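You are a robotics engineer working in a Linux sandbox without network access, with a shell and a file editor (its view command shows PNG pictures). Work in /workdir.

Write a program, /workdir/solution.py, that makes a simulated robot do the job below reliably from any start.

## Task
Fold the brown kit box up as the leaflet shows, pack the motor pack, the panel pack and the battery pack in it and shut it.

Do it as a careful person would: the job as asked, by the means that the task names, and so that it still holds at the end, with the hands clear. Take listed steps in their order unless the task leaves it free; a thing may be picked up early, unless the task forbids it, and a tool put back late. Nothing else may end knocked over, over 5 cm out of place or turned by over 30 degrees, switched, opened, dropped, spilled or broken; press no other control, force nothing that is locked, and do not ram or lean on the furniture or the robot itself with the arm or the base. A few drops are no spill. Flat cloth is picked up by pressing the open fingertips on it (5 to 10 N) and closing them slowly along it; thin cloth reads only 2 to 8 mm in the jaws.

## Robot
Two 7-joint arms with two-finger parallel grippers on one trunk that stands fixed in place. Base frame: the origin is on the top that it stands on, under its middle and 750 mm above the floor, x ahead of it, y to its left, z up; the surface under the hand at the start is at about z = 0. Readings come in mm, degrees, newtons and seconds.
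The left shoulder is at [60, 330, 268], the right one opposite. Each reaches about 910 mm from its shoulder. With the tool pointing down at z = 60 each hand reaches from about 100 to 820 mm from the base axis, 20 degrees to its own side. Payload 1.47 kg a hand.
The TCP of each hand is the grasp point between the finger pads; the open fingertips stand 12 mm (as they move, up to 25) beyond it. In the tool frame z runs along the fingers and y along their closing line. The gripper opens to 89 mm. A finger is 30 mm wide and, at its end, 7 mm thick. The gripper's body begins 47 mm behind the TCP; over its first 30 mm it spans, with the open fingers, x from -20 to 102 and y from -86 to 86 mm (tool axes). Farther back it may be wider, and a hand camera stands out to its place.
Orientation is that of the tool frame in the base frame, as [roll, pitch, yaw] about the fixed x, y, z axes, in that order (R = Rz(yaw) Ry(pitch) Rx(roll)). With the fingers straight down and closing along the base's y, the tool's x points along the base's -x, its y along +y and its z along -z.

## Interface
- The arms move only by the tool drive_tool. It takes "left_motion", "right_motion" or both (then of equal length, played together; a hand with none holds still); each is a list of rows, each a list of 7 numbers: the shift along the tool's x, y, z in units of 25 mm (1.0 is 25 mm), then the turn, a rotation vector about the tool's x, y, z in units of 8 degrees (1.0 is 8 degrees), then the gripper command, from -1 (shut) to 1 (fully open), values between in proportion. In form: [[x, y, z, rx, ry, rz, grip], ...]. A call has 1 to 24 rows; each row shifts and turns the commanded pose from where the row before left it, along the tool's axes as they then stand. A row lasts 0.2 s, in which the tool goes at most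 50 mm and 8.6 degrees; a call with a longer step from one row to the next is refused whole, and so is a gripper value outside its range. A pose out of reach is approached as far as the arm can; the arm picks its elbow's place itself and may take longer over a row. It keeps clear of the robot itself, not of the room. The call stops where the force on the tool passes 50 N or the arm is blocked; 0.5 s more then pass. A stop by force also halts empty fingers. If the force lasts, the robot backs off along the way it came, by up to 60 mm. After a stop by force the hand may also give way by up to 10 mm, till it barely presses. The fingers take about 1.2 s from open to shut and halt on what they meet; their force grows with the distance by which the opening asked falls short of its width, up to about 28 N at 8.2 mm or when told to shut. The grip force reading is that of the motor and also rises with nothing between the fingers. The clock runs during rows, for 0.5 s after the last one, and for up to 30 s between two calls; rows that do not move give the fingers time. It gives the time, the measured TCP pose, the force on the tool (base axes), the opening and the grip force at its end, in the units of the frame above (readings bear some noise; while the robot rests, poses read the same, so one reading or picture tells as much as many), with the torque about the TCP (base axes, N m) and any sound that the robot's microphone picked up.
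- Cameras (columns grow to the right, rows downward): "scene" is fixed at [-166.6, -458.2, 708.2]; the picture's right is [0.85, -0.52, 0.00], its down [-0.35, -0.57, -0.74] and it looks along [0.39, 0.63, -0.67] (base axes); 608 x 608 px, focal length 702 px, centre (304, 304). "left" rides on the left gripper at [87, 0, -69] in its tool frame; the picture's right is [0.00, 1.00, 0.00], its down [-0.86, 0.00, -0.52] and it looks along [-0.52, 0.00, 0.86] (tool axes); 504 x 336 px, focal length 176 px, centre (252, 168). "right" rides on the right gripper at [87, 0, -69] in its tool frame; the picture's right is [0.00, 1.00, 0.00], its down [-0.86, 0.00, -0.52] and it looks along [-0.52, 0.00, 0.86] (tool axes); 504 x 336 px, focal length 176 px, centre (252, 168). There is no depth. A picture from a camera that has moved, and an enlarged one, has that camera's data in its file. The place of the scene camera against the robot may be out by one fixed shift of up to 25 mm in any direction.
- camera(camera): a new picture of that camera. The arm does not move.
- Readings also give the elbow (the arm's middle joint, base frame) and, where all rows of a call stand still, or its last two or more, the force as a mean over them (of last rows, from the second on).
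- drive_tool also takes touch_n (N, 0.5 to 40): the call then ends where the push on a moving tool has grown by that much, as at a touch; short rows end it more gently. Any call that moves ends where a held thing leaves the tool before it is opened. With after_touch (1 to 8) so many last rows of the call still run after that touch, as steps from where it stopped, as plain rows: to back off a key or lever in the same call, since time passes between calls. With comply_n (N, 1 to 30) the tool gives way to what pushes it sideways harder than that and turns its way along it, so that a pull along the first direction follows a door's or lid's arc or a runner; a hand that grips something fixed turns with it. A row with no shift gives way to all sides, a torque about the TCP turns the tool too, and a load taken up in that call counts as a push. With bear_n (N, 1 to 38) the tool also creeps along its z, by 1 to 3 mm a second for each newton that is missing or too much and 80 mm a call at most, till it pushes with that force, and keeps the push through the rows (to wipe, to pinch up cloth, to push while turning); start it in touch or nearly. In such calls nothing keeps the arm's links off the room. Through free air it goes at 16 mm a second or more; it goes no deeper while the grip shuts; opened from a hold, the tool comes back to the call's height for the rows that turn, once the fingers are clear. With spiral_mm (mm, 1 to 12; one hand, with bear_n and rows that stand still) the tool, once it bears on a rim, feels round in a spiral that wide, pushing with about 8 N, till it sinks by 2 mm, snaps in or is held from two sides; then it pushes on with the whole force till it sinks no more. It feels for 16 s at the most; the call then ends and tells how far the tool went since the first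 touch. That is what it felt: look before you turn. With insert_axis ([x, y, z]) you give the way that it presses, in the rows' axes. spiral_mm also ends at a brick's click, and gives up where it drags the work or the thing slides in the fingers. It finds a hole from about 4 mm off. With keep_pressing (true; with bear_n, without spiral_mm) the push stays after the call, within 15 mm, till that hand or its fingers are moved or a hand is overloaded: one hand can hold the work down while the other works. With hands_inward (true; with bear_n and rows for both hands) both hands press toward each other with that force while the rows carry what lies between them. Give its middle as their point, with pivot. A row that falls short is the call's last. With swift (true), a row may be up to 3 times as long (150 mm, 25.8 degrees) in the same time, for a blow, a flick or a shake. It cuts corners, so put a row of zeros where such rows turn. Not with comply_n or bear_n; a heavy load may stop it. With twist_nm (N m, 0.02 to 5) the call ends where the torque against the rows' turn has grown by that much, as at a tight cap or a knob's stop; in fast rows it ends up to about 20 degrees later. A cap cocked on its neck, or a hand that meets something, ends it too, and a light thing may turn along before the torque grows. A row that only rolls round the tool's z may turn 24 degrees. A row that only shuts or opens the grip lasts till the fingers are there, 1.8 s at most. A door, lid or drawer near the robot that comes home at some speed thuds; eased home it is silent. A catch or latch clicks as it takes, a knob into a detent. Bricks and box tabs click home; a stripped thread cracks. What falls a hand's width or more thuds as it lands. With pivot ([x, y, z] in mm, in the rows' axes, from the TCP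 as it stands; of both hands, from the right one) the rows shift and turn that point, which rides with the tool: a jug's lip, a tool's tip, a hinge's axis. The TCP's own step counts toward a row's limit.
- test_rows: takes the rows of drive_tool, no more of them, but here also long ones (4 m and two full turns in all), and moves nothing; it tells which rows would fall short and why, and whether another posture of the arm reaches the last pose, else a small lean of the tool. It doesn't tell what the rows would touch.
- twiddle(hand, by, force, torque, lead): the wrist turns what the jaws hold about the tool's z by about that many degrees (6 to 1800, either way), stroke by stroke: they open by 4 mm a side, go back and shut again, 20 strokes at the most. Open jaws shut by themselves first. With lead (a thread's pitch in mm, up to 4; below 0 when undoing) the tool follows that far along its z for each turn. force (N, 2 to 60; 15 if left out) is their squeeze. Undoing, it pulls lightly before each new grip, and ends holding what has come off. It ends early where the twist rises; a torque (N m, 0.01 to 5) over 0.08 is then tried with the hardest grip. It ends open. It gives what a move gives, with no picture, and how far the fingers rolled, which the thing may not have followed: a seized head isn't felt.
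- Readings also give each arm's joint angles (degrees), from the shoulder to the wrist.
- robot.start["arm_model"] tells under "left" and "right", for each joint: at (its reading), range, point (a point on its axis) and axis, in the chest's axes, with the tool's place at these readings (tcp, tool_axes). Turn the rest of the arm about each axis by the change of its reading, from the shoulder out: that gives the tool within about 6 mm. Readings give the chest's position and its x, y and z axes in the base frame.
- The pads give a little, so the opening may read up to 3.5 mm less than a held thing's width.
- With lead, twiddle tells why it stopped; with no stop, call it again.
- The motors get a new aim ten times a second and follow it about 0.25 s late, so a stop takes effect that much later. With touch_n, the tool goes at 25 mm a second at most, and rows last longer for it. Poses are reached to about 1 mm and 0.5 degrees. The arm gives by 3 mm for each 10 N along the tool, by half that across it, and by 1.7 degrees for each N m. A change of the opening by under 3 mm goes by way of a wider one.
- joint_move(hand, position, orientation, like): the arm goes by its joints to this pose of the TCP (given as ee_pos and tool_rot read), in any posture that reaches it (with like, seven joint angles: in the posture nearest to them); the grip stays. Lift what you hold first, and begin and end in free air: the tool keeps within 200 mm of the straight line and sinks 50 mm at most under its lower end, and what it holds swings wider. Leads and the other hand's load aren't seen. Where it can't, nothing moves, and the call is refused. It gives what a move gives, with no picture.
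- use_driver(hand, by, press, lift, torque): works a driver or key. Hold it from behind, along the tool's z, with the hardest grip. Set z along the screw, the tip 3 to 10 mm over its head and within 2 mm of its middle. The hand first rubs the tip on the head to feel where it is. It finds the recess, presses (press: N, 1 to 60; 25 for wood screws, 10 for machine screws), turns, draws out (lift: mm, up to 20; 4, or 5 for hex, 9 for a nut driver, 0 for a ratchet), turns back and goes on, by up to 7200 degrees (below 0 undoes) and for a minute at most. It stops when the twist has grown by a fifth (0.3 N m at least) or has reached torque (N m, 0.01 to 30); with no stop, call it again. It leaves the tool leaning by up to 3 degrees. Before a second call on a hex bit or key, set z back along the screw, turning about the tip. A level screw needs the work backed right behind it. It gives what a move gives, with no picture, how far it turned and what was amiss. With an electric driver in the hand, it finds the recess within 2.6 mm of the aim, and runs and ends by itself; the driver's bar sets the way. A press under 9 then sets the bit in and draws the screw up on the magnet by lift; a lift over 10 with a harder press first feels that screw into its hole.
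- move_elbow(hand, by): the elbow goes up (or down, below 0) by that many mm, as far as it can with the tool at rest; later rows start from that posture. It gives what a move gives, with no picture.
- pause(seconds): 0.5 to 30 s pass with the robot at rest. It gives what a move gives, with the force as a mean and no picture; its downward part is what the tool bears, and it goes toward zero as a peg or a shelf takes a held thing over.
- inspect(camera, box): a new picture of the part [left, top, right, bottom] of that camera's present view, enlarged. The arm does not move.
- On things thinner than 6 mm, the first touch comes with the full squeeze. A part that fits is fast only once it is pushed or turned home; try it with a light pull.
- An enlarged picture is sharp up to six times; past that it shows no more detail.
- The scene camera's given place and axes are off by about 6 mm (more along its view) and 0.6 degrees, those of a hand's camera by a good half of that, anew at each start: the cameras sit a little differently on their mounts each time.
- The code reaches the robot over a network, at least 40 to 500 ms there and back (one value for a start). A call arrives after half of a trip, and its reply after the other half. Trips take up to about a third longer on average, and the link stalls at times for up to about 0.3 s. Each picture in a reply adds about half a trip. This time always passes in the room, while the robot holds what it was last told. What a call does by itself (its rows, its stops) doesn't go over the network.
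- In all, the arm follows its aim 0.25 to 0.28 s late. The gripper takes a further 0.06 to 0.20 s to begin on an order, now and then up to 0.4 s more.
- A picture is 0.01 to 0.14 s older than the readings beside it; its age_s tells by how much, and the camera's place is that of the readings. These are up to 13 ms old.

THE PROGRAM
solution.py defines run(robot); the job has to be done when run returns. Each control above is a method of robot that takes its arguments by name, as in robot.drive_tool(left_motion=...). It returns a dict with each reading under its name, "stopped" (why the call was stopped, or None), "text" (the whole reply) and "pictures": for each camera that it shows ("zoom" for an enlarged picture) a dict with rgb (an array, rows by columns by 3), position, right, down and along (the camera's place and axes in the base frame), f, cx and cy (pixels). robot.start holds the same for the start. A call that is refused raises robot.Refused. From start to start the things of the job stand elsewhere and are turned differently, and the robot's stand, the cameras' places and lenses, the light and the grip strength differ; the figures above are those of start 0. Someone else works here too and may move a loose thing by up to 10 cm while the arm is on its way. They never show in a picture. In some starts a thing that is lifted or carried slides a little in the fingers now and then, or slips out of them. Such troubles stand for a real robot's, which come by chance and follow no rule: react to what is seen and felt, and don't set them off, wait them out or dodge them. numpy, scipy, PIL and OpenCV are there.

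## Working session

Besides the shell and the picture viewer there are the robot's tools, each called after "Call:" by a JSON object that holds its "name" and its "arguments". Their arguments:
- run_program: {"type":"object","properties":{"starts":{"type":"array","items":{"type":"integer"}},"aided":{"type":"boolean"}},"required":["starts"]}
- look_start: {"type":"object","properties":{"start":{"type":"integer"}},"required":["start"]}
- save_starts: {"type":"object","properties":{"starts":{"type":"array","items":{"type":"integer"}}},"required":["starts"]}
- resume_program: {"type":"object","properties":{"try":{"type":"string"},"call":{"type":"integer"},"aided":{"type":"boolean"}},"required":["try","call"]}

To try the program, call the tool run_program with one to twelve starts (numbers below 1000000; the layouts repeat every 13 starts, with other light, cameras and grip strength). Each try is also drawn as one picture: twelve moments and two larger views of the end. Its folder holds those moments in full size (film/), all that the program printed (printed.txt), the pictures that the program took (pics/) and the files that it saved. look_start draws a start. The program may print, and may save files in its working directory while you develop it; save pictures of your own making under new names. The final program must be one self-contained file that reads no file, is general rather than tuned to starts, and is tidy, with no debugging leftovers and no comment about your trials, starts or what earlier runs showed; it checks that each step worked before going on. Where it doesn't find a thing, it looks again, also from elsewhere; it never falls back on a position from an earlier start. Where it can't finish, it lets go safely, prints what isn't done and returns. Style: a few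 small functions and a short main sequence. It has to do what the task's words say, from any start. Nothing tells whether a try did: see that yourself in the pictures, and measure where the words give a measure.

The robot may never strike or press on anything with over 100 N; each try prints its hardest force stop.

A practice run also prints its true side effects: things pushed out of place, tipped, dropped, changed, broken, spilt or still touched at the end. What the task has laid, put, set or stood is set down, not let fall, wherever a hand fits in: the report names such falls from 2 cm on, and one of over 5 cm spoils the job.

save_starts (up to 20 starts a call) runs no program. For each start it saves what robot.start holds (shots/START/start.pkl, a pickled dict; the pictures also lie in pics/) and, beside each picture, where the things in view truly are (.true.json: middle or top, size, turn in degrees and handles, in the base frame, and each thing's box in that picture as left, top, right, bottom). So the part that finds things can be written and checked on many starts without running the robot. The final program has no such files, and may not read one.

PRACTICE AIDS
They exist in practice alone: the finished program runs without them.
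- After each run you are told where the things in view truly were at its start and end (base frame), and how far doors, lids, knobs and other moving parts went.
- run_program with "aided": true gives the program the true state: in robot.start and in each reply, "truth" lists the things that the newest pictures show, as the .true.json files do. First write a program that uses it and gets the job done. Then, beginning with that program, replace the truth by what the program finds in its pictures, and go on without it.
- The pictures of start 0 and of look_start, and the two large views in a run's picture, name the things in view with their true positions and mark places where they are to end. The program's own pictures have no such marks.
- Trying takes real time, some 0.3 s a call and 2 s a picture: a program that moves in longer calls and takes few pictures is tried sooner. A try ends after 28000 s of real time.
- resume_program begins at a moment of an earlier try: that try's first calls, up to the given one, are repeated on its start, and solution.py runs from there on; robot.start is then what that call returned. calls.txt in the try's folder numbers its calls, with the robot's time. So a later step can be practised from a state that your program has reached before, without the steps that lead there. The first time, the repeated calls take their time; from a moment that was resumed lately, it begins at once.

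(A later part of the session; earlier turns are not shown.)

```bash
cd /workdir && cat dev/tray.py
```

```text
FLAT, TRAY, EARS, LID, PACKING = (108, 146, 0), (188, 148, 7), (185, 58, 0), (162, -20, 0), (186, 56, -2)
ROLLED = {'front wall': 89, 'wall top': 87, 'inner wall': 92, 'far side': 90, 'near side': 90, 'far front ear': 90, 'near front ear': 90}
SHUT = {'back wall': 89, 'lid': 92, 'flap': 86}
BACK = vec(0, 71.7, 1.5)         # on the crease between floor and back wall


def drag_blank(rig, way):
    """Slides the flat blank with a finger on its floor."""
    far = np.linalg.norm(way)
    way = way / far * min(1.15 * far + 3, 190)
    point = np.clip(bench(rig, (135, 60, 0), tool(X))[0] - way, (-70, -50, 3), (70, 50, 3))
    hold(rig, 'F', point, tool(Y, 0, 14 * max(0, unit(way)[1])), 10)
    here, askew = rig.goal('F'), np.clip(wrap(rig.frame.yaw) * rig.frame.mirror, -far / 6, far / 6)
    rig.move(step=6, F=[shifted(about(here, point, Z, -askew), way)])
    st(rig, 'dragged', 'F')
    let_go(rig, 'F', 60)


def carry(rig, to):
    """Slides the box by a wall; toward the packs' board its front is lifted on the way."""
    hand, tilt = 'F', 6 * (to == LID)
    if rig.angle['near side'] < 45:
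        pinch(rig, hand, (96.3, 0, 14), tool(Y), 60)
    elif rig.angle['back wall'] > 18:
        pinch(rig, hand, (20, -68, 30), tool(X), 36, layers=3)
    else:
        hand = 'N'
        make_room(rig)
        pinch(rig, hand, (96.3, 38, 14), tool(-Y), 34)
    here, new = rig.goal(hand), spot(rig, *to)
    raised = about(here, BACK, X, -tilt)
    rig.move(step=15, **{hand: [raised, rig.frame.into(new.out(raised)), rig.frame.into(new.out(here))]})
    rig.frame, rig.angle['floor'] = new, tilt / 4
    st(rig, 'carried', hand, 1)
    unpinch(rig, hand, 36, 90)


def bring(rig, place):
    """Gets the box to the place where the next step has room."""
    for _ in range(6):
        there = spot(rig, *place)
        way = rig.frame.axes.T @ (there.origin - rig.frame.origin)
        flat = rig.angle['far side'] < 45
        log('bring', way, wrap(there.yaw - rig.frame.yaw))
        if np.linalg.norm(way) < (13 if place == FLAT else 9) and (place == FLAT or abs(wrap(there.yaw - rig.frame.yaw)) < 5):
            return
        if flat:
            attempt(rig, drag_blank, way)
        else:
            attempt(rig, carry, place)
        look_round(rig)
    raise Failed('the box does not slide to its place')


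def check_side(rig, side):
    look(rig, {side + ' side': 74, side + ' front ear': -11, side + ' back ear': -11})
    if rig.angle[side + ' side'] < 55:
        raise Failed(f'the {side} side does not stand')


def far_side(rig):
    yaw = wrap(rig.frame.yaw) * rig.frame.mirror
    point, axes, _ = bench(rig, (44, 112, 120), tool(-X, -6, -10, min(yaw, 0)))
    travel(rig, 'F', bench(rig, (250, 0, 180), tool(Y), 45))
    rig.swing('N', bench(rig, (330, 330, 330), tool(-Y)), [0, -20, 0, 120, 0, 70, -90])
    rig.move(N=[bench(rig, (220, 170, 226), tool(-X, spin=45)), (point, axes, 0)])
    hold(rig, 'N', (*(point + axes[:, 2] * tip_length(0))[:2], 3), axes, against=-X)
    if rig.angle['far side'] < 55:
        Panel(rig, 'F', 'far side', vec(96.3, -10, 1.5), X, 48.7, Y).fold()
        check_side(rig, 'far')
    fold_ear(rig, 'F', 1, -1, lambda a: tool(Y, 8), [at_tip(vec(139, -110, 14), tool(Y, 8), 0)])
    let_go(rig, 'N', 120)
    rig.move(F=[bench(rig, (250, 0, 180), tool(Y), 45)])
    rig.move(N=[bench(rig, (220, 170, 226), tool(-X, spin=45)), bench(rig, (330, 330, 330), tool(-Y))])


def near_side(rig):
    make_room(rig)
    hold(rig, 'N', (55, 5, 3), tool(X, 10, spin=20), against=X)
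    travel(rig, 'F', at_tip(vec(-30, -150, 130), tool(Y), 45))
    rig.move(F=[at_tip(vec(-90, -40, 120), tool(Y), 45)])
    if rig.angle['near side'] < 55:
        Panel(rig, 'F', 'near side', vec(-96.3, -5, 1.5), -X, 48.7, Y).fold()
        check_side(rig, 'near')
    fold_ear(rig, 'F', -1, -1, lambda a: tool(Y, np.interp(a, [60, 110], [-12, 6]), np.interp(a, [25, 45, 65, 80], [20, 10, 2, 0])),
             [at_tip(vec(*p), tool(Y, -12, 20), 0) for p in ((-130, -75, 45), (-122, -78, 14), (-114, -100, 14))])
    let_go(rig, 'N')


def front_wall(rig):
    travel(rig, 'F', at_tip(vec(55, -160, 120), tool(-X), 45))
    hold(rig, 'N', (66, 42, 3), tool(X, 8), against=Y)
    inner = Panel(rig, 'F', 'inner wall', vec(55, -126.3, 1.5), -Y, 48.7, -X)
    past = inner.catch()

    def edge(angle, r, wall=0):
        slope = lambda a: vec(0, -cos(a), sin(a))
        return vec(55, inner.off - 71.5, 1.5) + 47.8 * slope(wall) + 7 * slope((angle + wall) / 2) + r * slope(angle)

    def pad(angle, r, down=0, opening=45):
        return at_tip(edge(angle, r) - Z * down, tool(-X, 0, -5), opening, -Y)

    def grip(wall, opening=0):
        return jaws(at_tip(edge(90, 24, wall), tool(-X), 0), opening)
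    if past:
        rig.move(F=[pad(a, 48.7 - past * np.interp(a, [20, 65], [1, .55]), 1.5) for a in (5, 12, 22, 33, 44, 55, 66)])
        st(rig, 'curled', 'F')
        rig.move(F=[pad(50, 56), pad(30, 56), pad(0, 56, -2)])
        st(rig, 'released', 'F')
    rig.move(F=[pad(a, 47.5, np.interp(a, [50, 80], [9, 16]), np.interp(a, [50, 80], [45, 20])) for a in np.arange(14, 91, 7.6)])
    rig.move(F=[grip(0)] * 3)
    st(rig, 'pinched', 'F')
    check_card(rig, 'F')
    rig.move(F=[grip(a) for a in range(8, 89, 8)])
    st(rig, 'up', 'F')
    rig.move(F=[grip(75), grip(60), grip(60, 40), shifted(grip(60, 40), vec(0, -15, 70))])
    st(rig, 'back', 'F')
    let_go(rig, 'N')


def roll_wall(rig):
    travel(rig, 'F', at_tip(vec(-36, -150, 160), tool(Y), 0))
    pinch(rig, 'N', (96.3, 35, 14), tool(Y))

    def go(tag, *steps, step=10):
        rig.move(step=step, F=[at_tip(vec(-36, y - 15, z), tool(Y, lean), opening, X) for y, z, opening, lean in steps])
        st(rig, tag, 'F')
    go('before', (-165, 130, 0, 0), (-165, 55, 0, 0), step=40)
    go('up', (-110, 58, 0, 0), (-80, 64, 0, 0), (-62, 65, 20, 0), step=12)
    go('astride', *[(-60, 64, 89, 0)] * 3, (-59, 62, 89, -16))
    go('side in', (-58, 61, 80, -17), (-58, 60, 72, -18), (-58, 59, 65, -18))
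    go('press', (-55, 56, 64, -16), (-52, 52, 63, -13), (-51, 48, 63, -11), step=2)
    unpinch(rig, 'N', 30, 70)
    lock_tabs(rig)
    unpinch(rig, 'N', 30, 80)
    rig.move(F=[up(rig.goal('F'), 14)])
    unpinch(rig, 'F', 89, 70)
    st(rig, 'locked', '')
    hold(rig, 'F', (-20, -62, 51), tool(Y, 0, 5), 20)
    let_go(rig, 'F')


def lock_tabs(rig):

    def astride(y, z, gap=2):
        return at_tip(vec(55, y, z), tool(X), y + 73 + gap, Y)

    def on_wall(angle, r, gap=2):
        return astride(-65 + r * sin(angle) - 1.5 * cos(angle), 50 + r * cos(angle) + 1.5 * sin(angle), gap)
    travel(rig, 'N', up(on_wall(80, 38, 10), 70))
    rig.angle.update(ROLLED)
    look(rig, {'wall top': 40, 'inner wall': 46})
    approach(rig, 'N', on_wall(80, 38, 10), 50)
    rig.move(step=5, N=[on_wall(a, r) for a, r in ((100, 38), (115, 38), (130, 38), (140, 39))])
    rig.move(step=3, N=[astride(-40, 14), astride(-40, 8)])
    st(rig, 'roll')
    eased = jaws(up(rig.pose('F'), 3), rig.goal('F')[2])
    rig.move(F=[eased])
    rig.move(step=3, N=[astride(-40, 5.5), astride(-46, 5.5, 0), astride(-54, 6.5, 0), astride(-62, 8, 0)])
    st(rig, 'deep')
    pose, rig.clicks = rig.goal('N'), 0
    for loose in (9.5, 8, 11, 6.5, 9.5, 8, 5):
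        rig.move(N=[jaws(pose, 0), *[jaws(up(pose, 2), 0)] * 3])
        st(rig, 'squeezed')
        home = rig.pose('N')[2] < 12
        rig.move(N=[*[jaws(up(pose, 2), loose)] * 3, jaws(pose, loose)])
        st(rig, 'loose')
        if not home:
            continue
        lean_on(rig, 'F', -Z, 28, 2.6)
        if rig.clicks >= 2:
            return
        rig.move(F=[eased])
    raise Failed('the tabs do not click')


def squeeze_ear(rig, hand, side, axes):
    """Pinches a back ear flat against its side wall, so that it stays turned in."""
    def at(angle, opening):
        point = vec(side * (96.3 - 38 * sin(angle) + 1.5 * cos(angle)), 83.2 + 38 * cos(angle) + 1.5 * sin(angle), 14)
        return at_tip(point, axes, opening, -side * X)
    arc = [at(55, 44), at(75, 44), at(95, 44), at(115, 42), at(135, 34), at(155, 23)]
    shut = at_tip(vec(side * 94, 46, 14), axes, 0)
    approach(rig, hand, arc[0], 55)
    st(rig, 'behind', hand, 1)
    rig.move(step=10, **{hand: [*arc, shut, shut, shut]})
    st(rig, 'squeezed', hand, 1)
    check_card(rig, hand, 2)
    rig.angle['far back ear' if side > 0 else 'near back ear'] = 92
    rig.move(step=10, **{hand: [jaws(shut, 23), *arc[::-1], up(arc[0], 60)]})
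    st(rig, 'left', hand)


def back_ears(rig):
    hold(rig, 'F', (-50, -25, 3), tool(Y, 0, -5), 15)
    fold_ear(rig, 'N', 1, 1, lambda a: tool(-Y), z=16)
    squeeze_ear(rig, 'N', 1, tool(-Y))
    pinch(rig, 'N', (96.3, 38, 14), tool(-Y), 34)
    let_go(rig, 'F', 110)
    fold_ear(rig, 'F', -1, 1, lambda a: tool(Y, 0, np.interp(a, [30, 80], [-12, 0])), z=16)
    squeeze_ear(rig, 'F', -1, tool(Y, 0, -8))
    unpinch(rig, 'N', 34, 90)
```

```bash
cd /workdir && cat dev/base.py
```

```text
PARK, PARK_JOINTS = (290, 330, 330), (60, -50, -40, 130, -30, 90, 45)
LOOK_JOINTS = (62, -5, 12, 125, -5, 45, -10)


def up(pose, height):
    return shifted(pose, Z * height)


def jaws(pose, opening):
    return pose[0], pose[1], opening


def about(pose, point, axis, degrees):
    swing = turn(axis, degrees)
    return point + swing @ (pose[0] - point), swing @ pose[1], pose[2]


def poke(point, normal, axes):
    """The pose in which the shut fingers touch a panel at a point; normal points at them."""
    half = axes[:, :2] @ (vec(15, 7) * np.clip(5 * normal @ axes[:, :2], -1, 1))
    return at_tip(point + half, axes, 0)


def bench(rig, point, axes, opening=0):
    """A pose given in the (mirrored) base frame, in the box's frame."""
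    return rig.frame.into(Frame(mirror=rig.frame.mirror).out(at_tip(vec(*point), axes, opening)))


def spot(rig, x, y, yaw):
    return Frame(x, y * rig.frame.mirror, yaw * rig.frame.mirror, rig.frame.mirror)


def wrap(degrees):
    return (degrees + 180) % 360 - 180


def azimuth(v):
    return np.degrees(np.arctan2(v[1], v[0]))


def arm_base(rig, hand):
    return rig.frame.axes.T @ (vec(60, 330 if rig.side[hand] == 'left' else -330, 0) - rig.frame.origin)


def route(rig, hand, pose):
    """Poses that swing round the arm's base to a pose, and never turn the camera past that base."""
    base, ahead = arm_base(rig, hand), azimuth(rig.frame.axes.T @ X)

    def polar(p, r, _):
        bearing = wrap(azimuth(p - base) - ahead) + ahead
        camera = wrap(azimuth(r[:, 0] - r[:, 2] * r[2, 0] / r[2, 2]) - bearing) + bearing
        return vec(bearing, np.hypot(*(p - base)[:2]), p[2], camera, *np.degrees(np.arctan(r[:2, 2] / r[2, 2])))
    a, b = polar(*rig.goal(hand)), polar(*pose)
    n = int(max(abs(b - a)[[0, 3]]) // 25) + 1
    return [(base + vec(r * cos(bearing), r * sin(bearing), z), tool(X, lean_x, lean_y, camera), pose[2])
            for bearing, r, z, camera, lean_x, lean_y in np.linspace(a, b, n + 1)[1:]]


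def travel(rig, hand, pose):
    rig.move(**{hand: route(rig, hand, pose)})


def approach(rig, hand, pose, clear=60, then=()):
    """Sets the jaws, goes over the pose and comes straight down on it."""
    here = jaws(rig.goal(hand), pose[2])
    rig.move(**{hand: [here, *route(rig, hand, up(pose, max(clear, here[0][2] - pose[0][2]))), pose, *then]})


def hover(rig, hand, pose, height):
    """Stops over a pose, to see that the box has stayed where it was."""
    approach(rig, hand, up(pose, height), 0)
    look(rig)


def lean_on(rig, hand, way, force, stiffness):
    """Pushes that way till the push is that hard."""
    for _ in range(7):
        push = -rig.force(hand) @ way
        if push > force - 1.5:
            st(rig, 'lean', hand, 1)
            return
        step = max(1, (force - push) / stiffness)
        rig.press(hand, way * step)
        stiffness = np.clip((-rig.force(hand) @ way - push) / step, 2.2, 6)
    if -rig.force(hand) @ way < force / 2:
        raise Failed('the card gives way')


def hold(rig, hand, point, axes, force=23, against=0 * Z):
    """Presses the card down with the shut fingertips, braced against a coming push."""
    pose = at_tip(vec(*point), axes, 0)
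    hover(rig, hand, pose, 62)
    rig.move(**{hand: [up(pose, 13)]})
    if rig.move(options={'touch_n': 3}, **{hand: [up(pose, -6)]}):
        raise Failed('there is nothing to hold down')
    for _ in range(7):
        wrong = rig.force(hand) - force * (Z + 0.3 * against)
        if abs(wrong).max() < 2.5:
            break
        rig.press(hand, wrong / vec(2.8, 2.8, 4.5))
    st(rig, 'hold', hand, 1)


def let_go(rig, hand, height=90):
    """Takes the load off without dragging the card, and rises."""
    here = jaws(rig.pose(hand), rig.goal(hand)[2])
    rig.move(**{hand: [here, up(here, 3), up(here, 25), up(here, height)]})


def pinch(rig, hand, point, axes, opening=50, clear=70, layers=1):
    pose = at_tip(vec(*point), axes, 0)
    hover(rig, hand, jaws(pose, opening), clear)
    rig.move(**{hand: [jaws(pose, opening), pose, pose, pose]})
    st(rig, 'pinched', hand, 1)
    check_card(rig, hand, layers)


def check_card(rig, hand, layers=1):
    if not 3 * layers - 2 < rig.pose(hand)[2] < 3 * layers + 5:
        raise Failed('the jaws missed the card')


def unpinch(rig, hand, opening=40, height=80):
    pose = jaws(rig.goal(hand), opening)
    rig.move(**{hand: [pose, pose, up(pose, height)]})


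def go_home(rig):
    """N out of the way; F over the box, where its camera sees all of it."""
    homes = {'N': (bench(rig, PARK, tool(X), WIDE), PARK_JOINTS),
             'F': (bench(rig, (np.clip(rig.frame.origin[0], 130, 190), 70, 220), tool(Y, 0, -18), WIDE), LOOK_JOINTS)}
    if (rig.frame.axes @ (rig.goal('F')[0] - rig.goal('N')[0]))[0] > 30:
        rig.move(F=[up(rig.goal('F'), max(0, 160 - rig.goal('F')[0][2]))])
        make_room(rig)
    for hand, (home, joints) in homes.items():
        here = rig.goal(hand)
        if np.linalg.norm(here[0] - home[0]) > 20 or abs(here[1] - home[1]).max() > 0.2:
            here = up(here, max(0, home[0][2] - 100 - here[0][2]))
            rig.move(**{hand: [here]})
            travel(rig, hand, home)
        st(rig, 'home', hand, 1)
        if abs(rig.joints(hand) - joints).max() > 30:
            rig.swing(hand, home, joints)
            st(rig, 'reset', hand, 1)


def make_room(rig):
    travel(rig, 'F', bench(rig, (275, -230, 230), tool(X), WIDE))


def back_off(rig):
    """Eases off whatever the hands hold or press, and lifts them clear."""
    rig.carrying = False
    for hand in 'NF':
        here = rig.pose(hand)
        if here[0][2] < 200:
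            loose = jaws(here, min(WIDE, here[2] + 12))
            for pose in (loose, shifted(loose, -20 * here[1][:, 2]), shifted(loose, -80 * here[1][:, 2])):
                with suppress(Failed):
                    rig.move(step=10, **{hand: [pose, pose]})


class Panel:
    """A panel that lies flat; the pad of the outer finger lifts it by its free edge."""

    def __init__(self, rig, hand, name, hinge, out, length, camera, lean=(0, 0)):
        self.rig, self.hand, self.hinge, self.out, self.length = rig, hand, hinge, out, length
        self.angle, self.high, self.off = rig.angle[name], 0, 0
        self.axes = lambda outward: tool(camera, *(outward * out[:2] + lean))

    def go(self, *poses, **more):
        self.rig.move(**{self.hand: list(poses)}, **more)

    def point(self, angle, r):
        return self.hinge + self.out * (r * cos(angle) + 1.5 * sin(angle)) + Z * (r * sin(angle) - 1.5 * cos(angle))

    def edge(self, angle, inward=0, down=0, opening=45):
        return at_tip(self.point(angle, self.length) - self.out * inward - Z * down, self.axes(5), opening, self.out)

    def face(self, angle, opening=24):
        return at_tip(self.point(angle, self.length - 11), self.axes(15), opening, self.out)

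    def catch(self):
        """Presses the pad against the edge, just over the table. Gives how far it aims past the edge; 0 if there is none."""
        rig, hand, edge = self.rig, self.hand, self.edge
        corner = 15 * abs(self.axes(5)[2, 0])
        approach(rig, hand, edge(0, -8, -corner - 8), 50, [edge(0, -8, -corner - 3), edge(0, -8, 2 - corner)])
        st(rig, 'table', hand, 1)
        self.high = max(rig.pose(hand)[0][2] - edge(0)[0][2], corner - 0.4)
        for down in (0, 1):
            self.go(edge(0, -8, down - self.high), edge(0, 7, down - self.high), step=4)
            st(rig, 'swept', hand)
            if rig.force(hand) @ self.out > 2.5 + down:
                lean_on(rig, hand, -self.out, 14.5, 2.2)
                self.settle(0, 1.5)
                log('  high %.1f off %.1f more %.1f' % (self.high, self.off, (edge(0)[0] - rig.goal(hand)[0]) @ self.out))
                return (edge(0)[0] - rig.goal(hand)[0]) @ self.out
            log('no edge')
            self.go(edge(0, 5, -self.high - 5), edge(0, -8, -self.high - 5))
        return 0

    def settle(self, angle, give):
        """Corrects the crease's place by where the pad has met the edge."""
        self.off = (self.edge(angle)[0] - self.rig.pose(self.hand)[0]) @ self.out - give
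        self.hinge = self.hinge - self.out * self.off

    def crack(self, past):
        """Lifts the edge by friction till the crease gives and the panel stays off the table."""
        edge, high = self.edge, self.high
        for angles in (range(6, 31, 6), (36, 42)):
            self.go(*[edge(a, past, -high) for a in angles])
            st(self.rig, 'first', self.hand)
            if self.rig.force(self.hand) @ self.out < 4:
                raise Failed('the edge slipped off the pad')
            if (edge(angles[-1])[0] - self.rig.pose(self.hand)[0]) @ self.out > 1:
                break
        self.settle(angles[-1], 3)
        log('  off %.1f' % self.off)
        self.go(edge(angles[-1], -2), edge(15, -4, -high), edge(10, -5, -high), edge(10, -5, min(7, self.length * sin(10)) - high))
        st(self.rig, 'released', self.hand)

    def fold(self, top=162, force=0):
        """Folds it well past upright, since it springs back about half the way."""
        if self.angle > 25:
            approach(self.rig, self.hand, self.edge(12, -3, 3, 80))
        elif past := self.catch():
            self.crack(past)
        self.go(*[self.edge(a, 2.5, np.interp(a, [12, 30, 50, 80], [7 - self.high, 7, 7, 11]), 45 if a < 55 else 34) for a in np.arange(12, 81, 6)],
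                *[self.face(a) for a in [*range(90, top, 8), top, top]])
        st(self.rig, 'folded', self.hand, 1)
        if force:
            lean_on(self.rig, self.hand, -Z, force, 2.6)
        self.go(*[self.face(a) for a in range(top - 12, 70, -12)], self.face(70, 40), up(self.face(70, 40), 1.4 * self.length))
        st(self.rig, 'left', self.hand)


def fold_ear(rig, hand, side, end, axes, start=None, z=14):
    """Sweeps an ear round till it lies along its side wall; axes gives the tool's axes at an angle."""
    def at(angle, off=0):
        along, normal = vec(-side * sin(angle), end * cos(angle), 0), vec(side * cos(angle), end * sin(angle), 0)
        return poke(vec(side * 98, end * 68.2, z) + along * np.interp(angle, [20, 60], [30, 38]) + normal * (1.5 + off),
                    normal, axes(angle))
    start = start or [at(0, 18)]
    approach(rig, hand, start[0], 55)
    rig.move(step=10, **{hand: [*start, at(0)]})
    st(rig, 'beside', hand, 1)
    rig.move(**{hand: [at(a) for a in [*range(10, 61, 10), *range(72, 150, 12), 152, 152]]})
    st(rig, 'ear in', hand, 1)
    rig.move(**{hand: [*[at(a) for a in range(135, 55, -15)], up(at(60), 55)]})
    st(rig, 'ear out', hand)
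```

```bash
cd /workdir && cat dev/v.sh dev/c.sh dev/dbg.py dev/dbg2.py; dev/v.sh 071_start91 '==== front_wall' 40 | dev/c.sh 220
```

```text
#!/bin/bash
# v.sh run from nlines
cd /workdir; echo "## $1"; sed -n "/${2:-VARIANT}/,\$p" runs/$1/log.txt | sed 's/j\[[^]]*\]//g; s/ [0-9]*s / /; s/\.[0-9]*//g; s/  */ /g; s/\[ /[/g; s/ \]/]/g; s/ o0//g; s/ e\[0 0 0\]//g' | grep -v "^behind\|^bring" | head -${3:-22} | cut -c1-170
#!/bin/bash
sed 's/j\[[^]]*\]//g; s/ [0-9]*s / /; s/  */ /g; s/\[ /[/g; s/ \]/]/g; s/ o0//g; s/\. / /g; s/\.\]/]/g' | cut -c1-${1:-150}
import json
np.set_printoptions(precision=1, suppress=True, linewidth=220)
_log=open('log.txt','w'); _looks=open('looks.jsonl','w')
def log(*a):
    _log.write(' '.join(str(x) for x in a)+'\n'); _log.flush()
_seen={}; _last=['']
def truth(rig):
    T={t['name'].replace('brown kit box ',''):t for t in rig.robot.truth}; _seen.update(T); return T
def true_angles(rig,T):
    m=1 if cos(_seen['brown kit box']['yaw'])>0 else -1; A={}
    for n,t in T.items():
        if 'now' in t:
            w=n.replace('lid wing','wing').replace('lid flap','flap').split()
            if w[0] in('left','right'): w[0]='far' if (w[0]=='right')==(m>0) else 'near'
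            A[' '.join(w)]=t['now']
    return A
def angles(rig):
    T=truth(rig); m=rig.frame.mirror
    if 'brown kit box' not in _seen: return ''
    A=true_angles(rig,_seen); old=getattr(rig,'_A',{}); rig._A={**old}
    s=''
    for n,a in sorted(A.items()):
        if abs(a-old.get(n,0))>2.5:
            s+=f" {''.join(x[0] for x in n.split()) if ' ' in n else n}{'g' if 'wing' in n else ''}={a:.0f}"; rig._A[n]=a
    if 'brown kit box' in T:
        t=T['brown kit box']; c=rig.frame.axes.T@(vec(*t['centre'])-rig.frame.origin); dy=wrap(t['yaw']-rig.frame.yaw-(180 if m<0 else 0))
        s+=f" box{np.round(c).astype(int)} {dy*m:.0f}"+(f" t{t['tilt']}" if t['tilt'] else '')
    return s
def st(rig,tag,hands='NF',j=False):
    if tag=='home' and j==1 and rig.pose(hands)[0][2]>200: return
    s=''
    if tag=='state': rig._A={}
    for h in hands:
        p=rig.pose(h); s+=f" {h}{p[0]} e{p[0]-rig.goal(h)[0]} F{np.round(rig.force(h)).astype(int)} o{p[2]:.0f}"
        if j: s+=f" j{np.round(rig.joints(h)).astype(int)}"
    log(tag,f"{rig.reply['time']:.0f}s",s,angles(rig))
def record(rig,tag,pics,**more):
    import inspect
    truth(rig)
    _looks.write(json.dumps(dict(tag=tag,by=[f.function for f in inspect.stack()[3:8]],time=rig.reply['time'],mirror=rig.frame.mirror,truth=_seen,
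        pics={k:[float(v) for v in p['position']] for k,p in pics.items()},**more))+'\n'); _looks.flush()
class Count:
    def __init__(s,r,n=0): s.r=r; s.n=n; s.start=r.start; s.Refused=r.Refused; s.truth=r.start.get('truth',[])
    def __getattr__(s,k):
        f=getattr(s.r,k)
        def g(**a):
            s.n+=1
            r=f(**a); s.truth=r.get('truth',[]); _seen.update({t['name'].replace('brown kit box ',''):t for t in s.truth})
            for l in r.get('text','').split('\n') if k not in('camera','inspect','test_rows') else []:
                if l and not l.startswith(('stops so','time','left_','right_','chest','left joints','right joints','head pan')) and 'changed by as much' not in l: log('   !',s.n,l.replace('; the commanded pose is now the measured one','')[:200])
            return r
        return g
_init=Rig.__init__
Rig.__init__=lambda s,r:_init(s,Count(r))


_snap,_recognise,_find_pack=snap,recognise,find_pack
def snap(rig,hand):
    v=_snap(rig,hand); record(rig,'snap',{rig.side[hand]:v.picture},angle={k:float(a) for k,a in rig.angle.items()},frame=[*map(float,rig.frame.origin[:2]),float(rig.frame.yaw)]); return v
def short(n): return (''.join(x[0] for x in n.split()) if ' ' in n else n)+('g' if 'wing' in n else '')
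def recognise(rig,views,frames,expected):
    import inspect
    old=rig.frame; ok=_recognise(rig,views,frames,expected); f=rig.frame; s=''; A={}; by=inspect.stack()[1].function
    if 'brown kit box' in _seen:
        t=_seen['brown kit box']; e=f.axes.T@(f.origin-t['centre']); dy=wrap(f.yaw-t['yaw']+(180 if f.mirror<0 else 0))
        s=f"err{e[:2]} {dy:.1f}"+(' BIGERR' if (np.hypot(*e[:2])>3.5 or abs(dy)>1.5) and by!='find_blank' else ''); A=true_angles(rig,_seen)
    log('  see',by,ok,s,'moved',(old.axes.T@(f.origin-old.origin))[:2],' '.join(f"{short(n)}={rig.angle[n]:.0f}/{A.get(n,0):.0f}" for n in expected))
    return ok
def find_pack(rig,name):
    p=_find_pack(rig,name); s=''
    if p is not None and name in _seen:
        t=_seen[name]; c=rig.frame.axes.T@(vec(*t['centre'])-rig.frame.origin)
        s=f"err{p.bottom+Z*p.size[2]/2-c} {(azimuth(rig.frame.axes@p.along)-t['yaw']+90)%180-90:.0f} tilt {t['tilt']}"
    log('  pack',name,p and p.bottom,p and (round(azimuth(p.along)),p.size[2]),s); return p

_find_blank=find_blank
def find_blank(rig):
    _find_blank(rig); c=_seen['brown kit box']['centre']
    k=int(np.argmin([np.hypot(c[0]-x,c[1]-y)+abs(wrap(w-_seen['brown kit box']['yaw'])) for x,y,w in((163,152,0),(180,150,-16),(164,-141,-12),(174,145,-12),(152,-148,-22),(175,171,-4),(120,182,175),(70,-152,-177),(151,-144,-176),(195,-161,161),(73,-180,-172),(158,107,7),(99,-163,20))]))
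    rig.k=k; rig.spoil=k in (1,9)
    print(k)
## 071_start91
==== front_wall done, calls 167
state fbe=-10 ffe=76 fs=72 fw=40 iw=21 nbe=-13 nfe=77 ns=74 wt=8 box[-2 0 2] -0
 see look True err[1 -0] 0 moved [-0 -0] 
pinched N[95 34 37] F[1 -1 1] o3 ffe=86 fs=90 fw=37 box[0 0 2] -0
before F[-35 -178 76] F[0 0 -1] box[0 0 2] -0
up F[-48 -76 92] F[1 -2 0] o20 ffe=90 fw=90 iw=25 nfe=93 ns=71 box[-1 2 2] -1
astride F[-81 -74 62] e[0 -0 1] F[0 -3 6] o90 iw=34 nfe=96 wt=14 box[-1 1 2] -0
side in F[-73 -72 69] e[-0 0 2] F[-4 -3 4] o65 iw=43 nfe=90 ns=90 wt=18 box[0 1 2] -0
press F[-71 -66 67] e[-0 -0 5] F[-4 -8 14] o65 wt=46 box[0 2 2] -0
 see look True err[1 -0] -0 moved [2 5] wt=44/47 iw=48/42
 ! 183 stopped in row 9 (right hand): the held thing left the tool
roll N[56 -58 35] e[1 -1 2] F[1 1 2] o35 F[-72 -69 64] e[0 2 2] F[1 1 6] o63 iw=59 wt=90 box[-1 -1 2] 0
deep N[54 -66 32] e[-0 0 -0] F[2 0 -2] o17 F[-72 -69 69] e[0 0 2] F[-2 -2 4] o63 iw=97 wt=74 box[-2 -2 3] 0 t1
squeezed N[55 -68 35] e[0 -0 0] F[3 -1 -3] o9 F[-72 -69 69] e[-0 1 1] F[-2 0 3] o63 iw=109 wt=71 box[-1 0 5] 0 t2
loose N[54 -68 36] e[-0 -0 3] F[2 -1 3] o10 F[-72 -69 67] e[0 1 0] F[0 0 0] o62 iw=104 wt=76 box[-1 0 2] 0
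 ! 190 heard: click, click
lean F[-71 -66 61] e[1 3 13] F[2 -10 27] o66 iw=92 wt=88 box[-1 1 2] 0
 ! 194 stopped in row 1 (right hand): the held thing left the tool
locked box[0 -1 2] 0
 ! 197 right hand out of reach, approached as far as the arm can: row 2 (row 2: the arm would meet the other arm; short by 4 mm and 1 degrees)
 see look True err[1 1] 0 moved [2 0] 
 ! 200 right hand out of reach, approached as far as the arm can: row 1 (row 1: the arm would meet the other arm; short by 26 mm and 3 degrees)
TROUBLE roll_wall a pose was out of reach
at N[52 -69 112] e[0 -0 0] F[-1 0 0] o30 F[-50 -65 133] F[0 0 0] box[-2 -2 2] -0
 see look_round True err[1 0] -0 moved [-0 -1] fw=88/89 wt=87/88 iw=92/91 fs=90/89 ns=89/90 ffe=90/90 nfe=90/90
AGAIN roll_wall
state fbe=-10 ffe=90 fs=89 fw=89 iw=91 nbe=-12 nfe=90 ns=90 wt=88 box[-2 0 2] 0
 see look True err[1 -0] 0 moved [-0 -0] 
pinched N[95 35 37] F[0 0 0] o3 box[-1 1 2] -0
before F[-35 -180 78] F[-1 0 0] box[-1 1 2] -0
up F[-47 -76 90] F[0 0 0] o20 box[-1 1 2] -0
astride F[-80 -72 61] F[-1 0 0] o88 box[-1 1 2] -0
side in F[-73 -73 67] e[-0 -0 -0] F[-2 0 0] o65 box[-1 1 2] -0
press F[-71 -66 63] e[-0 -0 2] F[-2 -1 5] o64 box[-1 1 2] -0
 see look True err[1 0] -0 moved [1 1] wt=55/88 iw=46/91
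roll N[54 -58 31] F[0 0 1] o34 F[-72 -67 63] e[-0 -0 1] F[-1 1 4] o63 box[-2 1 2] 0
deep N[55 -66 33] F[0 0 0] o12 F[-74 -69 67] e[-0 -0 -0] F[0 0 -1] o63 box[-2 2 2] 0
squeezed N[55 -67 35] F[0 0 0] o9 F[-74 -69 67] e[-0 -0 -0] F[0 1 0] o63 box[-2 1 3] 0
loose N[55 -67 34] e[0 -0 0] F[1 1 2] o9 F[-74 -69 67] e[-0 -0 -0] F[0 0 0] o63 box[-2 1 2] 0
lean F[-71 -66 60] e[2 2 13] F[0 -12 30] o67 box[-2 1 2] 0
```

```bash
cd /workdir && dev/v.sh 071_start95 '==== near_side' 75 | dev/c.sh 220
```

```text
## 071_start95
==== near_side done, calls 162
state fbe=-13 ffe=76 fs=77 nbe=-14 nfe=77 ns=74 box[0 -1 2] 0
 see look True err[0 0] -0 moved [0 -0] 
hold N[70 38 28] e[2 0 6] F[-1 7 22] box[1 -3 2] 0
table F[55 -162 25] e[-0 0 2] F[-2 1 6] o45 box[1 -3 2] 0
swept F[55 -155 24] e[0 -8 -1] F[2 -15 8] o48 box[1 -3 2] 0
lean F[55 -155 24] e[0 -8 -1] F[2 -15 8] o48 box[1 -3 2] 0
 high 0 off -2 more 9
curled F[53 -128 70] e[-1 -3 1] F[-4 -9 10] o47 iw=49 wt=14 box[1 -2 2] -1
released F[54 -166 29] F[1 0 0] o45 iw=20 wt=1 box[1 -2 2] -1
pinched F[54 -128 54] e[-0 -1 -0] F[1 -5 2] o3 fw=3 iw=74 wt=13 box[1 -2 2] -1
up F[55 -76 104] e[0 -0 -0] F[0 -4 1] o3 ffe=89 fs=73 fw=87 iw=4 nfe=88 wt=-0 box[1 -2 2] -1
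back F[55 -113 166] F[0 -1 -1] o40 ffe=76 fw=42 iw=26 nfe=77 wt=4 box[1 -2 2] -1
 see look_round True err[-1 0] -0 moved [-0 -1] fw=37/42 wt=17/4 iw=18/26
==== front_wall done, calls 187
state fbe=-13 ffe=76 fs=73 fw=42 iw=26 nbe=-14 nfe=77 ns=72 wt=4 box[1 0 2] 0
 see look True err[-1 -0] 0 moved [0 -0] 
pinched N[94 35 40] F[0 0 0] o3 ffe=86 fs=90 fw=38 box[-2 1 2] -0
before F[-35 -181 79] F[0 0 0] box[-2 1 2] -0
up F[-47 -77 90] e[-1 -0 0] F[3 -3 1] o20 ffe=90 fw=90 iw=31 nfe=94 box[-3 2 2] -1
astride F[-83 -73 63] e[-1 0 1] F[-1 -4 4] o89 iw=40 wt=9 box[-2 2 2] -1
side in F[-74 -71 70] e[-1 1 3] F[-3 -4 5] o67 iw=48 nfe=90 ns=90 box[-2 2 2] -1
press F[-72 -66 68] e[-1 -0 6] F[-3 -10 16] o65 iw=59 wt=30 box[-2 3 2] -1
 see look True err[0 1] -0 moved [0 7] wt=41/31 iw=52/58
roll N[54 -57 31] F[0 1 0] o35 F[-70 -71 67] e[-1 3 5] F[-1 0 8] o64 fs=87 iw=94 wt=52 box[-1 -1 2] 0
 ! 205 stopped in row 1 (right hand): the held thing left the tool
deep N[54 -66 32] e[-0 1 -1] F[2 3 -3] o47 F[-69 -72 70] e[0 -0 0] F[0 -3 4] o63 fw=85 iw=108 wt=16 box[3 -10 9] -1 t5
squeezed N[54 -67 34] e[-0 0 -0] F[1 1 -2] o47 F[-69 -71 70] F[-1 0 4] o63 box[3 -11 10] 0 t4
loose N[54 -67 32] F[-1 0 -1] o47 F[-69 -71 69] e[0 0 -0] F[1 1 1] o63 box[3 -12 9] 0 t4
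squeezed N[55 -67 34] e[0 -0 -0] F[-1 0 -5] o47 F[-69 -71 70] e[0 0 1] F[1 0 4] o64 ns=88 box[4 -11 11] 0 t4
loose N[55 -68 32] e[0 -0 -0] F[1 0 -4] o47 F[-70 -71 69] e[-0 0 0] F[-1 -1 2] o63 box[3 -12 9] 0 t4
squeezed N[55 -67 33] e[0 -0 -1] F[0 0 -5] o47 F[-70 -71 70] e[-0 0 0] F[0 -1 4] o63 box[4 -11 10] 0 t4
loose N[55 -67 32] F[0 -1 -1] o47 F[-70 -71 69] e[-0 0 -0] F[-1 0 1] o63 box[4 -11 9] 0 t4
squeezed N[54 -67 34] e[-0 0 -0] F[1 -2 -4] o47 F[-70 -70 71] e[-0 1 1] F[-1 1 3] o63 iw=110 box[3 -10 11] 0 t4
loose N[54 -67 33] e[-0 0 0] F[2 -1 -3] o47 F[-70 -71 70] e[-0 0 0] F[-2 1 3] o63 box[3 -11 9] 0 t4
squeezed N[55 -67 34] e[0 0 -0] F[2 -2 -4] o47 F[-69 -71 70] F[-2 2 3] o63 box[3 -11 10] 0 t4
loose N[55 -67 32] e[0 -0 -0] F[2 -2 -2] o47 F[-70 -71 70] e[-0 0 0] F[-3 2 2] o63 box[3 -11 9] 0 t4
squeezed N[55 -67 34] e[0 -0 -0] F[1 0 -4] o47 F[-70 -71 70] F[-1 0 4] o63 box[3 -11 10] 0 t4
loose N[55 -68 33] e[0 -0 0] F[1 -1 -2] o47 F[-70 -71 70] e[-0 0 0] F[0 1 2] o63 box[4 -11 9] 0 t4
squeezed N[54 -67 34] e[-0 -0 -0] F[2 -1 -4] o47 F[-70 -71 70] e[-0 0 0] F[-2 2 3] o63 box[3 -11 10] 0 t4
loose N[54 -68 33] e[-0 -0 0] F[3 -1 -2] o47 F[-70 -72 69] e[-0 -0 0] F[-2 2 2] o63 box[3 -11 8] 0 t4
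TROUBLE roll_wall the tabs do not click
at N[54 -68 33] e[-0 -0 0] F[3 -1 -2] o47 F[-70 -72 69] e[-0 -0 0] F[-2 2 2] o63 box[3 -11 8] 0 t4
 see look_round True err[0 1] -0 moved [3 -2] fw=56/52 wt=-7/26 iw=97/66 fs=78/77 ns=77/77 ffe=90/77 nfe=90/77
AGAIN roll_wall
state fbe=-13 ffe=77 fs=77 fw=52 iw=66 nbe=-14 nfe=77 ns=77 wt=26 box[0 -1 2] 0
 see look True err[-0 0] -0 moved [-0 -1] 
pinched N[96 35 39] F[0 0 1] o3 ffe=87 fs=90 box[-1 1 2] 0
before F[-38 -180 82] F[0 -1 0] box[0 1 2] 0
up F[-44 -75 89] e[1 1 -0] F[1 0 2] o20 fw=60 iw=71 nfe=82 box[-1 1 2] -1
astride F[-80 -72 62] e[1 1 1] F[0 0 2] o89 nfe=86 box[-1 1 2] -1
side in F[-71 -72 67] e[1 0 0] F[-2 -1 1] o63 iw=78 nfe=89 ns=92 wt=30 box[0 1 2] 0
 ! 243 stopped in row 6 (right hand): the held thing left the tool
press F[-70 -65 64] e[0 0 2] F[-1 -2 5] o64 iw=86 wt=36 box[0 2 2] 0
 see look True err[0 -6] -0 BIGERR moved [1 -4] wt=47/36 iw=67/86
 ! 251 stopped in row 5 (left hand): the held thing left the tool
roll N[56 -58 32] e[1 -0 0] F[0 -1 4] o39 F[-70 -62 63] e[0 -0 1] F[1 -1 6] o64 box[3 2 2] -2
deep N[55 -67 34] e[0 0 1] F[0 0 6] o34 F[-70 -62 66] F[0 1 0] o63 box[1 -4 7] -1 t4
squeezed N[55 -67 35] F[-1 0 4] o32 F[-71 -62 66] e[-0 0 0] F[0 -1 2] o63 fw=52 ns=89 box[1 -4 3] -1 t1
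loose N[55 -67 35] e[0 -0 2] F[-1 2 8] o32 F[-71 -62 66] e[-0 0 0] F[-1 -1 2] o63 box[1 -4 3] -1 t1
squeezed N[55 -67 35] e[0 -0 0] F[1 -1 3] o31 F[-71 -62 66] e[-0 0 0] F[1 0 2] o63 box[1 -4 2] -1 t1
loose N[55 -67 35] e[0 -0 2] F[-1 2 10] o31 F[-71 -62 66] e[-0 0 0] F[0 -1 1] o63 box[1 -4 3] -1 t1
squeezed N[55 -67 35] e[0 -0 0] F[0 0 3] o30 F[-71 -62 66] e[-0 0 0] F[-1 0 2] o63 fw=50 box[1 -4 2] -1
loose N[55 -67 35] e[0 -0 2] F[-2 1 9] o30 F[-70 -62 66] e[-0 0 0] F[1 -1 1] o63 box[1 -4 2] -1
squeezed N[55 -68 35] e[0 -0 0] F[1 -1 2] o30 F[-70 -62 66] e[-0 0 0] F[-1 0 1] o63 box[1 -4 2] -1
loose N[55 -68 35] e[0 -0 2] F[-1 1 8] o30 F[-70 -62 66] e[-0 0 0] F[0 -1 0] o63 box[1 -3 2] -1
squeezed N[54 -67 35] e[-0 -0 0] F[1 -1 3] o30 F[-71 -62 66] e[-0 0 0] F[-1 0 0] o63 box[1 -3 2] -1
loose N[54 -68 35] e[-0 -0 2] F[-2 1 11] o30 F[-71 -62 66] e[-0 0 0] F[1 0 0] o63 iw=88 box[1 -3 2] -1
squeezed N[54 -68 34] e[-0 -0 -0] F[1 -1 3] o30 F[-70 -62 66] e[-0 0 0] F[0 0 0] o63 box[1 -3 2] -1
loose N[54 -68 34] e[-0 -0 1] F[-1 0 8] o30 F[-70 -62 66] e[-0 0 0] F[0 0 0] o63 box[1 -3 2] -1
squeezed N[55 -68 34] e[0 -0 -0] F[-1 -1 4] o30 F[-70 -62 66] e[-0 0 0] F[0 0 0] o63 box[1 -3 2] -1
loose N[55 -68 34] e[0 -0 1] F[-1 2 8] o30 F[-70 -62 66] e[-0 0 0] F[0 -1 1] o63 box[1 -3 2] -1
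TROUBLE roll_wall the tabs do not click
at N[55 -68 34] e[0 -0 1] F[-1 2 8] o30 F[-70 -62 66] e[-0 0 0] F[0 -1 1] o63 box[1 -3 2] -1
reset N[121 172 342] F[-1 0 1] o89 ffe=76 fs=77 iw=66 nfe=77 ns=77 wt=26 box[5 -2 2] -0
```

```bash
cd /workdir && for s in 91 92 93 94 96 97 98 99 100 101 103; do echo "-- $s"; dev/v.sh 071_start$s '==== front_wall' 22 | grep -E "^(press|roll|deep|squeezed|loose|lean|locked)|heard" | head -9 | sed 's/N\[[^]]*\]//; s/e\[[^]]*\]//g' | dev/c.sh 120 | tr '\n' '|' | cut -c1-700; echo; done; grep -h "heard" runs/068_start*/log.txt | sed 's/.*heard/heard/' | sort | uniq -c
```

```text
-- 91
press F[-71 -66 67] F[-4 -8 14] o65 wt=46 box[0 2 2] -0|roll F[1 1 2] o35 F[-72 -69 64] F[1 1 6] o63 iw=59 wt=90 box[-1 -1 2] 0|deep F[2 0 -2] o17 F[-72 -69 69] F[-2 -2 4] o63 iw=97 wt=74 box[-2 -2 3] 0 t1|squeezed F[3 -1 -3] o9 F[-72 -69 69] F[-2 0 3] o63 iw=109 wt=71 box[-1 0 5] 0 t2|loose F[2 -1 3] o10 F[-72 -69 67] F[0 0 0] o62 iw=104 wt=76 box[-1 0 2] 0| ! 190 heard: click, click|lean F[-71 -66 61] F[2 -10 27] o66 iw=92 wt=88 box[-1 1 2] 0|locked box[0 -1 2] 0|

-- 92
press F[-70 -67 68] F[-5 -9 15] o66 iw=55 wt=34 box[1 3 2] -1|roll F[1 0 4] o36 F[-71 -74 64] F[-1 1 3] o63 iw=63 wt=88 box[-1 -1 2] 1|deep F[1 2 1] o17 F[-72 -73 68] F[-2 -1 0] o63 iw=95 wt=75 box[-3 -2 2] 1|squeezed F[3 -1 -2] o10 F[-72 -72 69] F[-2 1 1] o63 iw=109 wt=71 box[-2 1 3] 1|loose F[1 -1 3] o10 F[-71 -73 68] F[0 1 0] o62 iw=103 wt=77 box[2 1 2] -0| ! 192 heard: click, click|lean F[-68 -70 60] F[2 -10 28] o69 iw=93 wt=88 box[1 1 2] -0|locked box[2 2 2] 1|

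-- 93
press F[-72 -65 67] F[-1 -7 12] o65 iw=50 wt=40 box[-1 2 2] -1|roll F[1 -2 5] o36 F[-69 -74 63] F[-2 3 6] o63 iw=54 wt=95 box[0 -3 2] 0|deep F[1 2 3] o20 F[-70 -74 66] F[-1 -1 -1] o63 iw=86 wt=81 box[0 -2 2] 0|squeezed F[1 -1 -2] o9 F[-69 -73 67] F[-1 2 2] o63 iw=109 wt=71 box[1 0 3] 0|loose F[0 -1 2] o9 F[-69 -73 66] F[0 0 0] o62 iw=102 wt=79 box[2 0 2] 0| ! 219 heard: click, click|lean F[-68 -71 61] F[0 -10 28] o67 iw=92 wt=88 box[1 1 2] 0|locked box[2 1 2] 0|

-- 94
press F[-72 -67 68] F[-4 -8 15] o65 iw=53 wt=37 box[-1 3 2] -1|roll F[0 0 5] o35 F[-68 -72 63] F[0 2 3] o64 iw=59 wt=92 box[3 -1 2] 0|deep F[2 1 -1] o14 F[-68 -72 68] F[-2 -2 5] o62 iw=104 wt=71 box[4 -2 4] -1 t1|squeezed F[3 -2 0] o9 F[-68 -71 68] F[-1 2 2] o64 iw=109 box[2 -1 5] 1 t2|loose F[-1 0 1] o10 F[-68 -73 66] F[0 -1 1] o63 iw=103 wt=77 box[3 0 2] 0| ! 194 heard: click, click|lean F[-66 -70 61] F[-1 -11 28] o66 iw=92 wt=88 box[3 0 2] 0|locked box[4 0 2] 0|

-- 96
press F[-69 -67 68] F[-3 -9 14] o66 iw=69 wt=21 box[1 3 2] -1|roll F[0 1 1] o36 F[-69 -71 68] F[-1 -1 11] o64 fs=86 iw=124 wt=24 box[0 -1 2] 0|deep F[-1 0 -1] o18 F[-70 -72 71] F[1 0 0] o63 wt=41 box[2 -5 6] 0 t1|squeezed F[0 -1 -2] o9 F[-70 -72 71] F[0 1 1] o63 wt=58 box[3 0 7] 0 t1|loose F[1 0 0] o12 F[-70 -72 71] F[1 0 -1] o63 wt=54 box[3 -1 2] 0| ! 201 heard: click, click|lean F[-66 -68 60] F[2 -9 28] o69 iw=99 wt=81 box[3 0 2] 0|locked fs=89 iw=96 box[4 0 2] 0|

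-- 97
press F[-71 -65 67] F[-3 -10 14] o65 wt=42 box[1 4 2] -2|roll F[1 0 4] o36 F[-71 -73 64] F[0 1 4] o64 iw=60 wt=88 box[1 -2 2] -0|deep F[1 0 0] o14 F[-72 -73 68] F[-1 -2 3] o63 iw=104 wt=70 box[0 -1 4] -0 t1|squeezed F[1 0 -2] o9 F[-72 -72 68] F[-1 0 4] o63 iw=109 box[1 0 5] -0 t2|loose F[1 0 2] o11 F[-72 -73 67] F[0 0 0] o63 iw=106 wt=73 box[1 0 2] -0| ! 227 heard: click, click|lean F[-69 -70 61] F[2 -10 28] o67 iw=92 wt=88 box[1 0 2] -0|locked box[1 0 2] -0|

-- 98
press F[-71 -68 68] F[-5 -10 15] o66 iw=59 wt=31 box[-2 2 2] -1|roll F[1 1 0] o36 F[-71 -73 66] F[-1 0 7] o64 fs=87 iw=88 wt=61 box[-1 -1 2] -0|deep F[2 -1 0] o16 F[-72 -73 70] F[0 -1 3] o63 iw=114 wt=58 box[0 -2 4] -0 t1|squeezed F[0 1 -3] o9 F[-71 -72 70] F[-1 0 2] o63 iw=119 wt=60 box[0 1 6] -0 t1|loose F[0 -1 1] o12 F[-71 -73 69] F[1 1 0] o62 wt=55 box[1 -1 2] -0| ! 182 heard: click, click|lean F[-68 -69 60] F[2 -8 27] o69 iw=98 wt=83 box[1 1 2] -0|locked box[1 0 2] -0|

-- 99
press F[-71 -65 68] F[-4 -10 14] o66 iw=69 wt=21 box[-1 0 2] -1|roll F[0 1 1] o36 F[-70 -70 68] F[-1 -1 11] o64 fs=86 iw=119 box[-1 -3 2] 0|deep F[1 0 -1] o20 F[-71 -71 71] F[-1 0 0] o63 iw=126 wt=38 box[0 -4 5] 0 t1|squeezed F[2 -2 0] o10 F[-70 -70 71] F[-1 3 2] o64 iw=124 wt=55 box[-1 0 7] 0 t1|loose F[0 0 0] o12 F[-70 -71 70] F[0 1 0] o63 box[0 1 4] 0 t1| ! 192 heard: click, click|lean F[-67 -66 60] F[2 -4 27] o69 fs=89 iw=99 wt=81 box[1 2 2] -1|locked iw=96 box[1 2 2] -1|

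-- 100
press F[-71 -64 68] F[-2 -8 13] o66 iw=58 wt=31 box[0 3 2] -2|roll F[0 -2 4] o36 F[-70 -70 64] F[-1 3 6] o64 fw=88 iw=69 wt=82 box[0 -3 2] 1|deep F[2 0 3] o16 F[-70 -70 67] F[-2 -1 1] o63 iw=96 wt=74 box[0 -2 2] -0|squeezed F[1 -1 -3] o10 F[-70 -70 67] F[-1 1 2] o63 iw=109 wt=71 box[0 1 3] 1|loose F[-1 0 1] o11 F[-70 -70 67] F[1 0 0] o63 iw=105 wt=74 box[1 0 2] 1| ! 200 heard: click, click|lean F[-67 -68 59] F[1 -11 28] o70 fw=90 iw=92 wt=88 box[1 0 2] 1|locked box[1 1 2] 1|

-- 101
press F[-69 -66 67] F[-5 -13 18] o66 ffe=94 nbe=-13 nfe=94 wt=29 box[2 2 2] -2|roll F[1 -1 0] o36 F[-71 -71 67] F[0 1 13] o64 ffe=89 fs=86 iw=99 nfe=89 ns=87 wt=47 box[0 -2 2] 0|deep F[0 0 0] o19 F[-72 -71 70] F[-2 0 1] o63 iw=120 box[-1 -4 5] 0 t1|squeezed F[0 -2 -1] o9 F[-72 -71 70] F[0 2 2] o63 nbe=-16 ns=90 wt=57 box[-1 0 7] 1 t2|loose F[1 -3 2] o12 F[-71 -71 70] F[-2 0 0] o63 nbe=-13 wt=53 box[-1 -1 2] 1 t1| ! 227 heard: click, click|

-- 103
press F[-70 -66 68] F[-3 -9 15] o65 iw=59 wt=31 box[1 2 2] -1|roll F[0 -3 1] o32 F[-74 -67 68] F[0 4 10] o64 fs=86 iw=115 wt=34 box[-3 -1 2] -1|deep F[0 -2 1] o20 F[-74 -67 71] F[-1 0 0] o63 iw=124 wt=41 box[-3 -5 5] 0 t1|squeezed F[1 -2 -4] o11 F[-73 -67 71] F[-1 2 3] o63 wt=55 box[-2 -1 7] 0 t1|loose F[1 -1 0] o13 F[-73 -68 70] F[0 0 1] o63 wt=50 box[-2 -2 2] 0| ! 214 heard: click, click|lean F[-71 -64 61] F[0 -7 28] o66 fs=89 iw=100 wt=80 box[-2 1 2] 0|locked iw=96 wt=84 box[-1 -2 2] 0|

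     12 heard: click, click
      3 heard: thud
```

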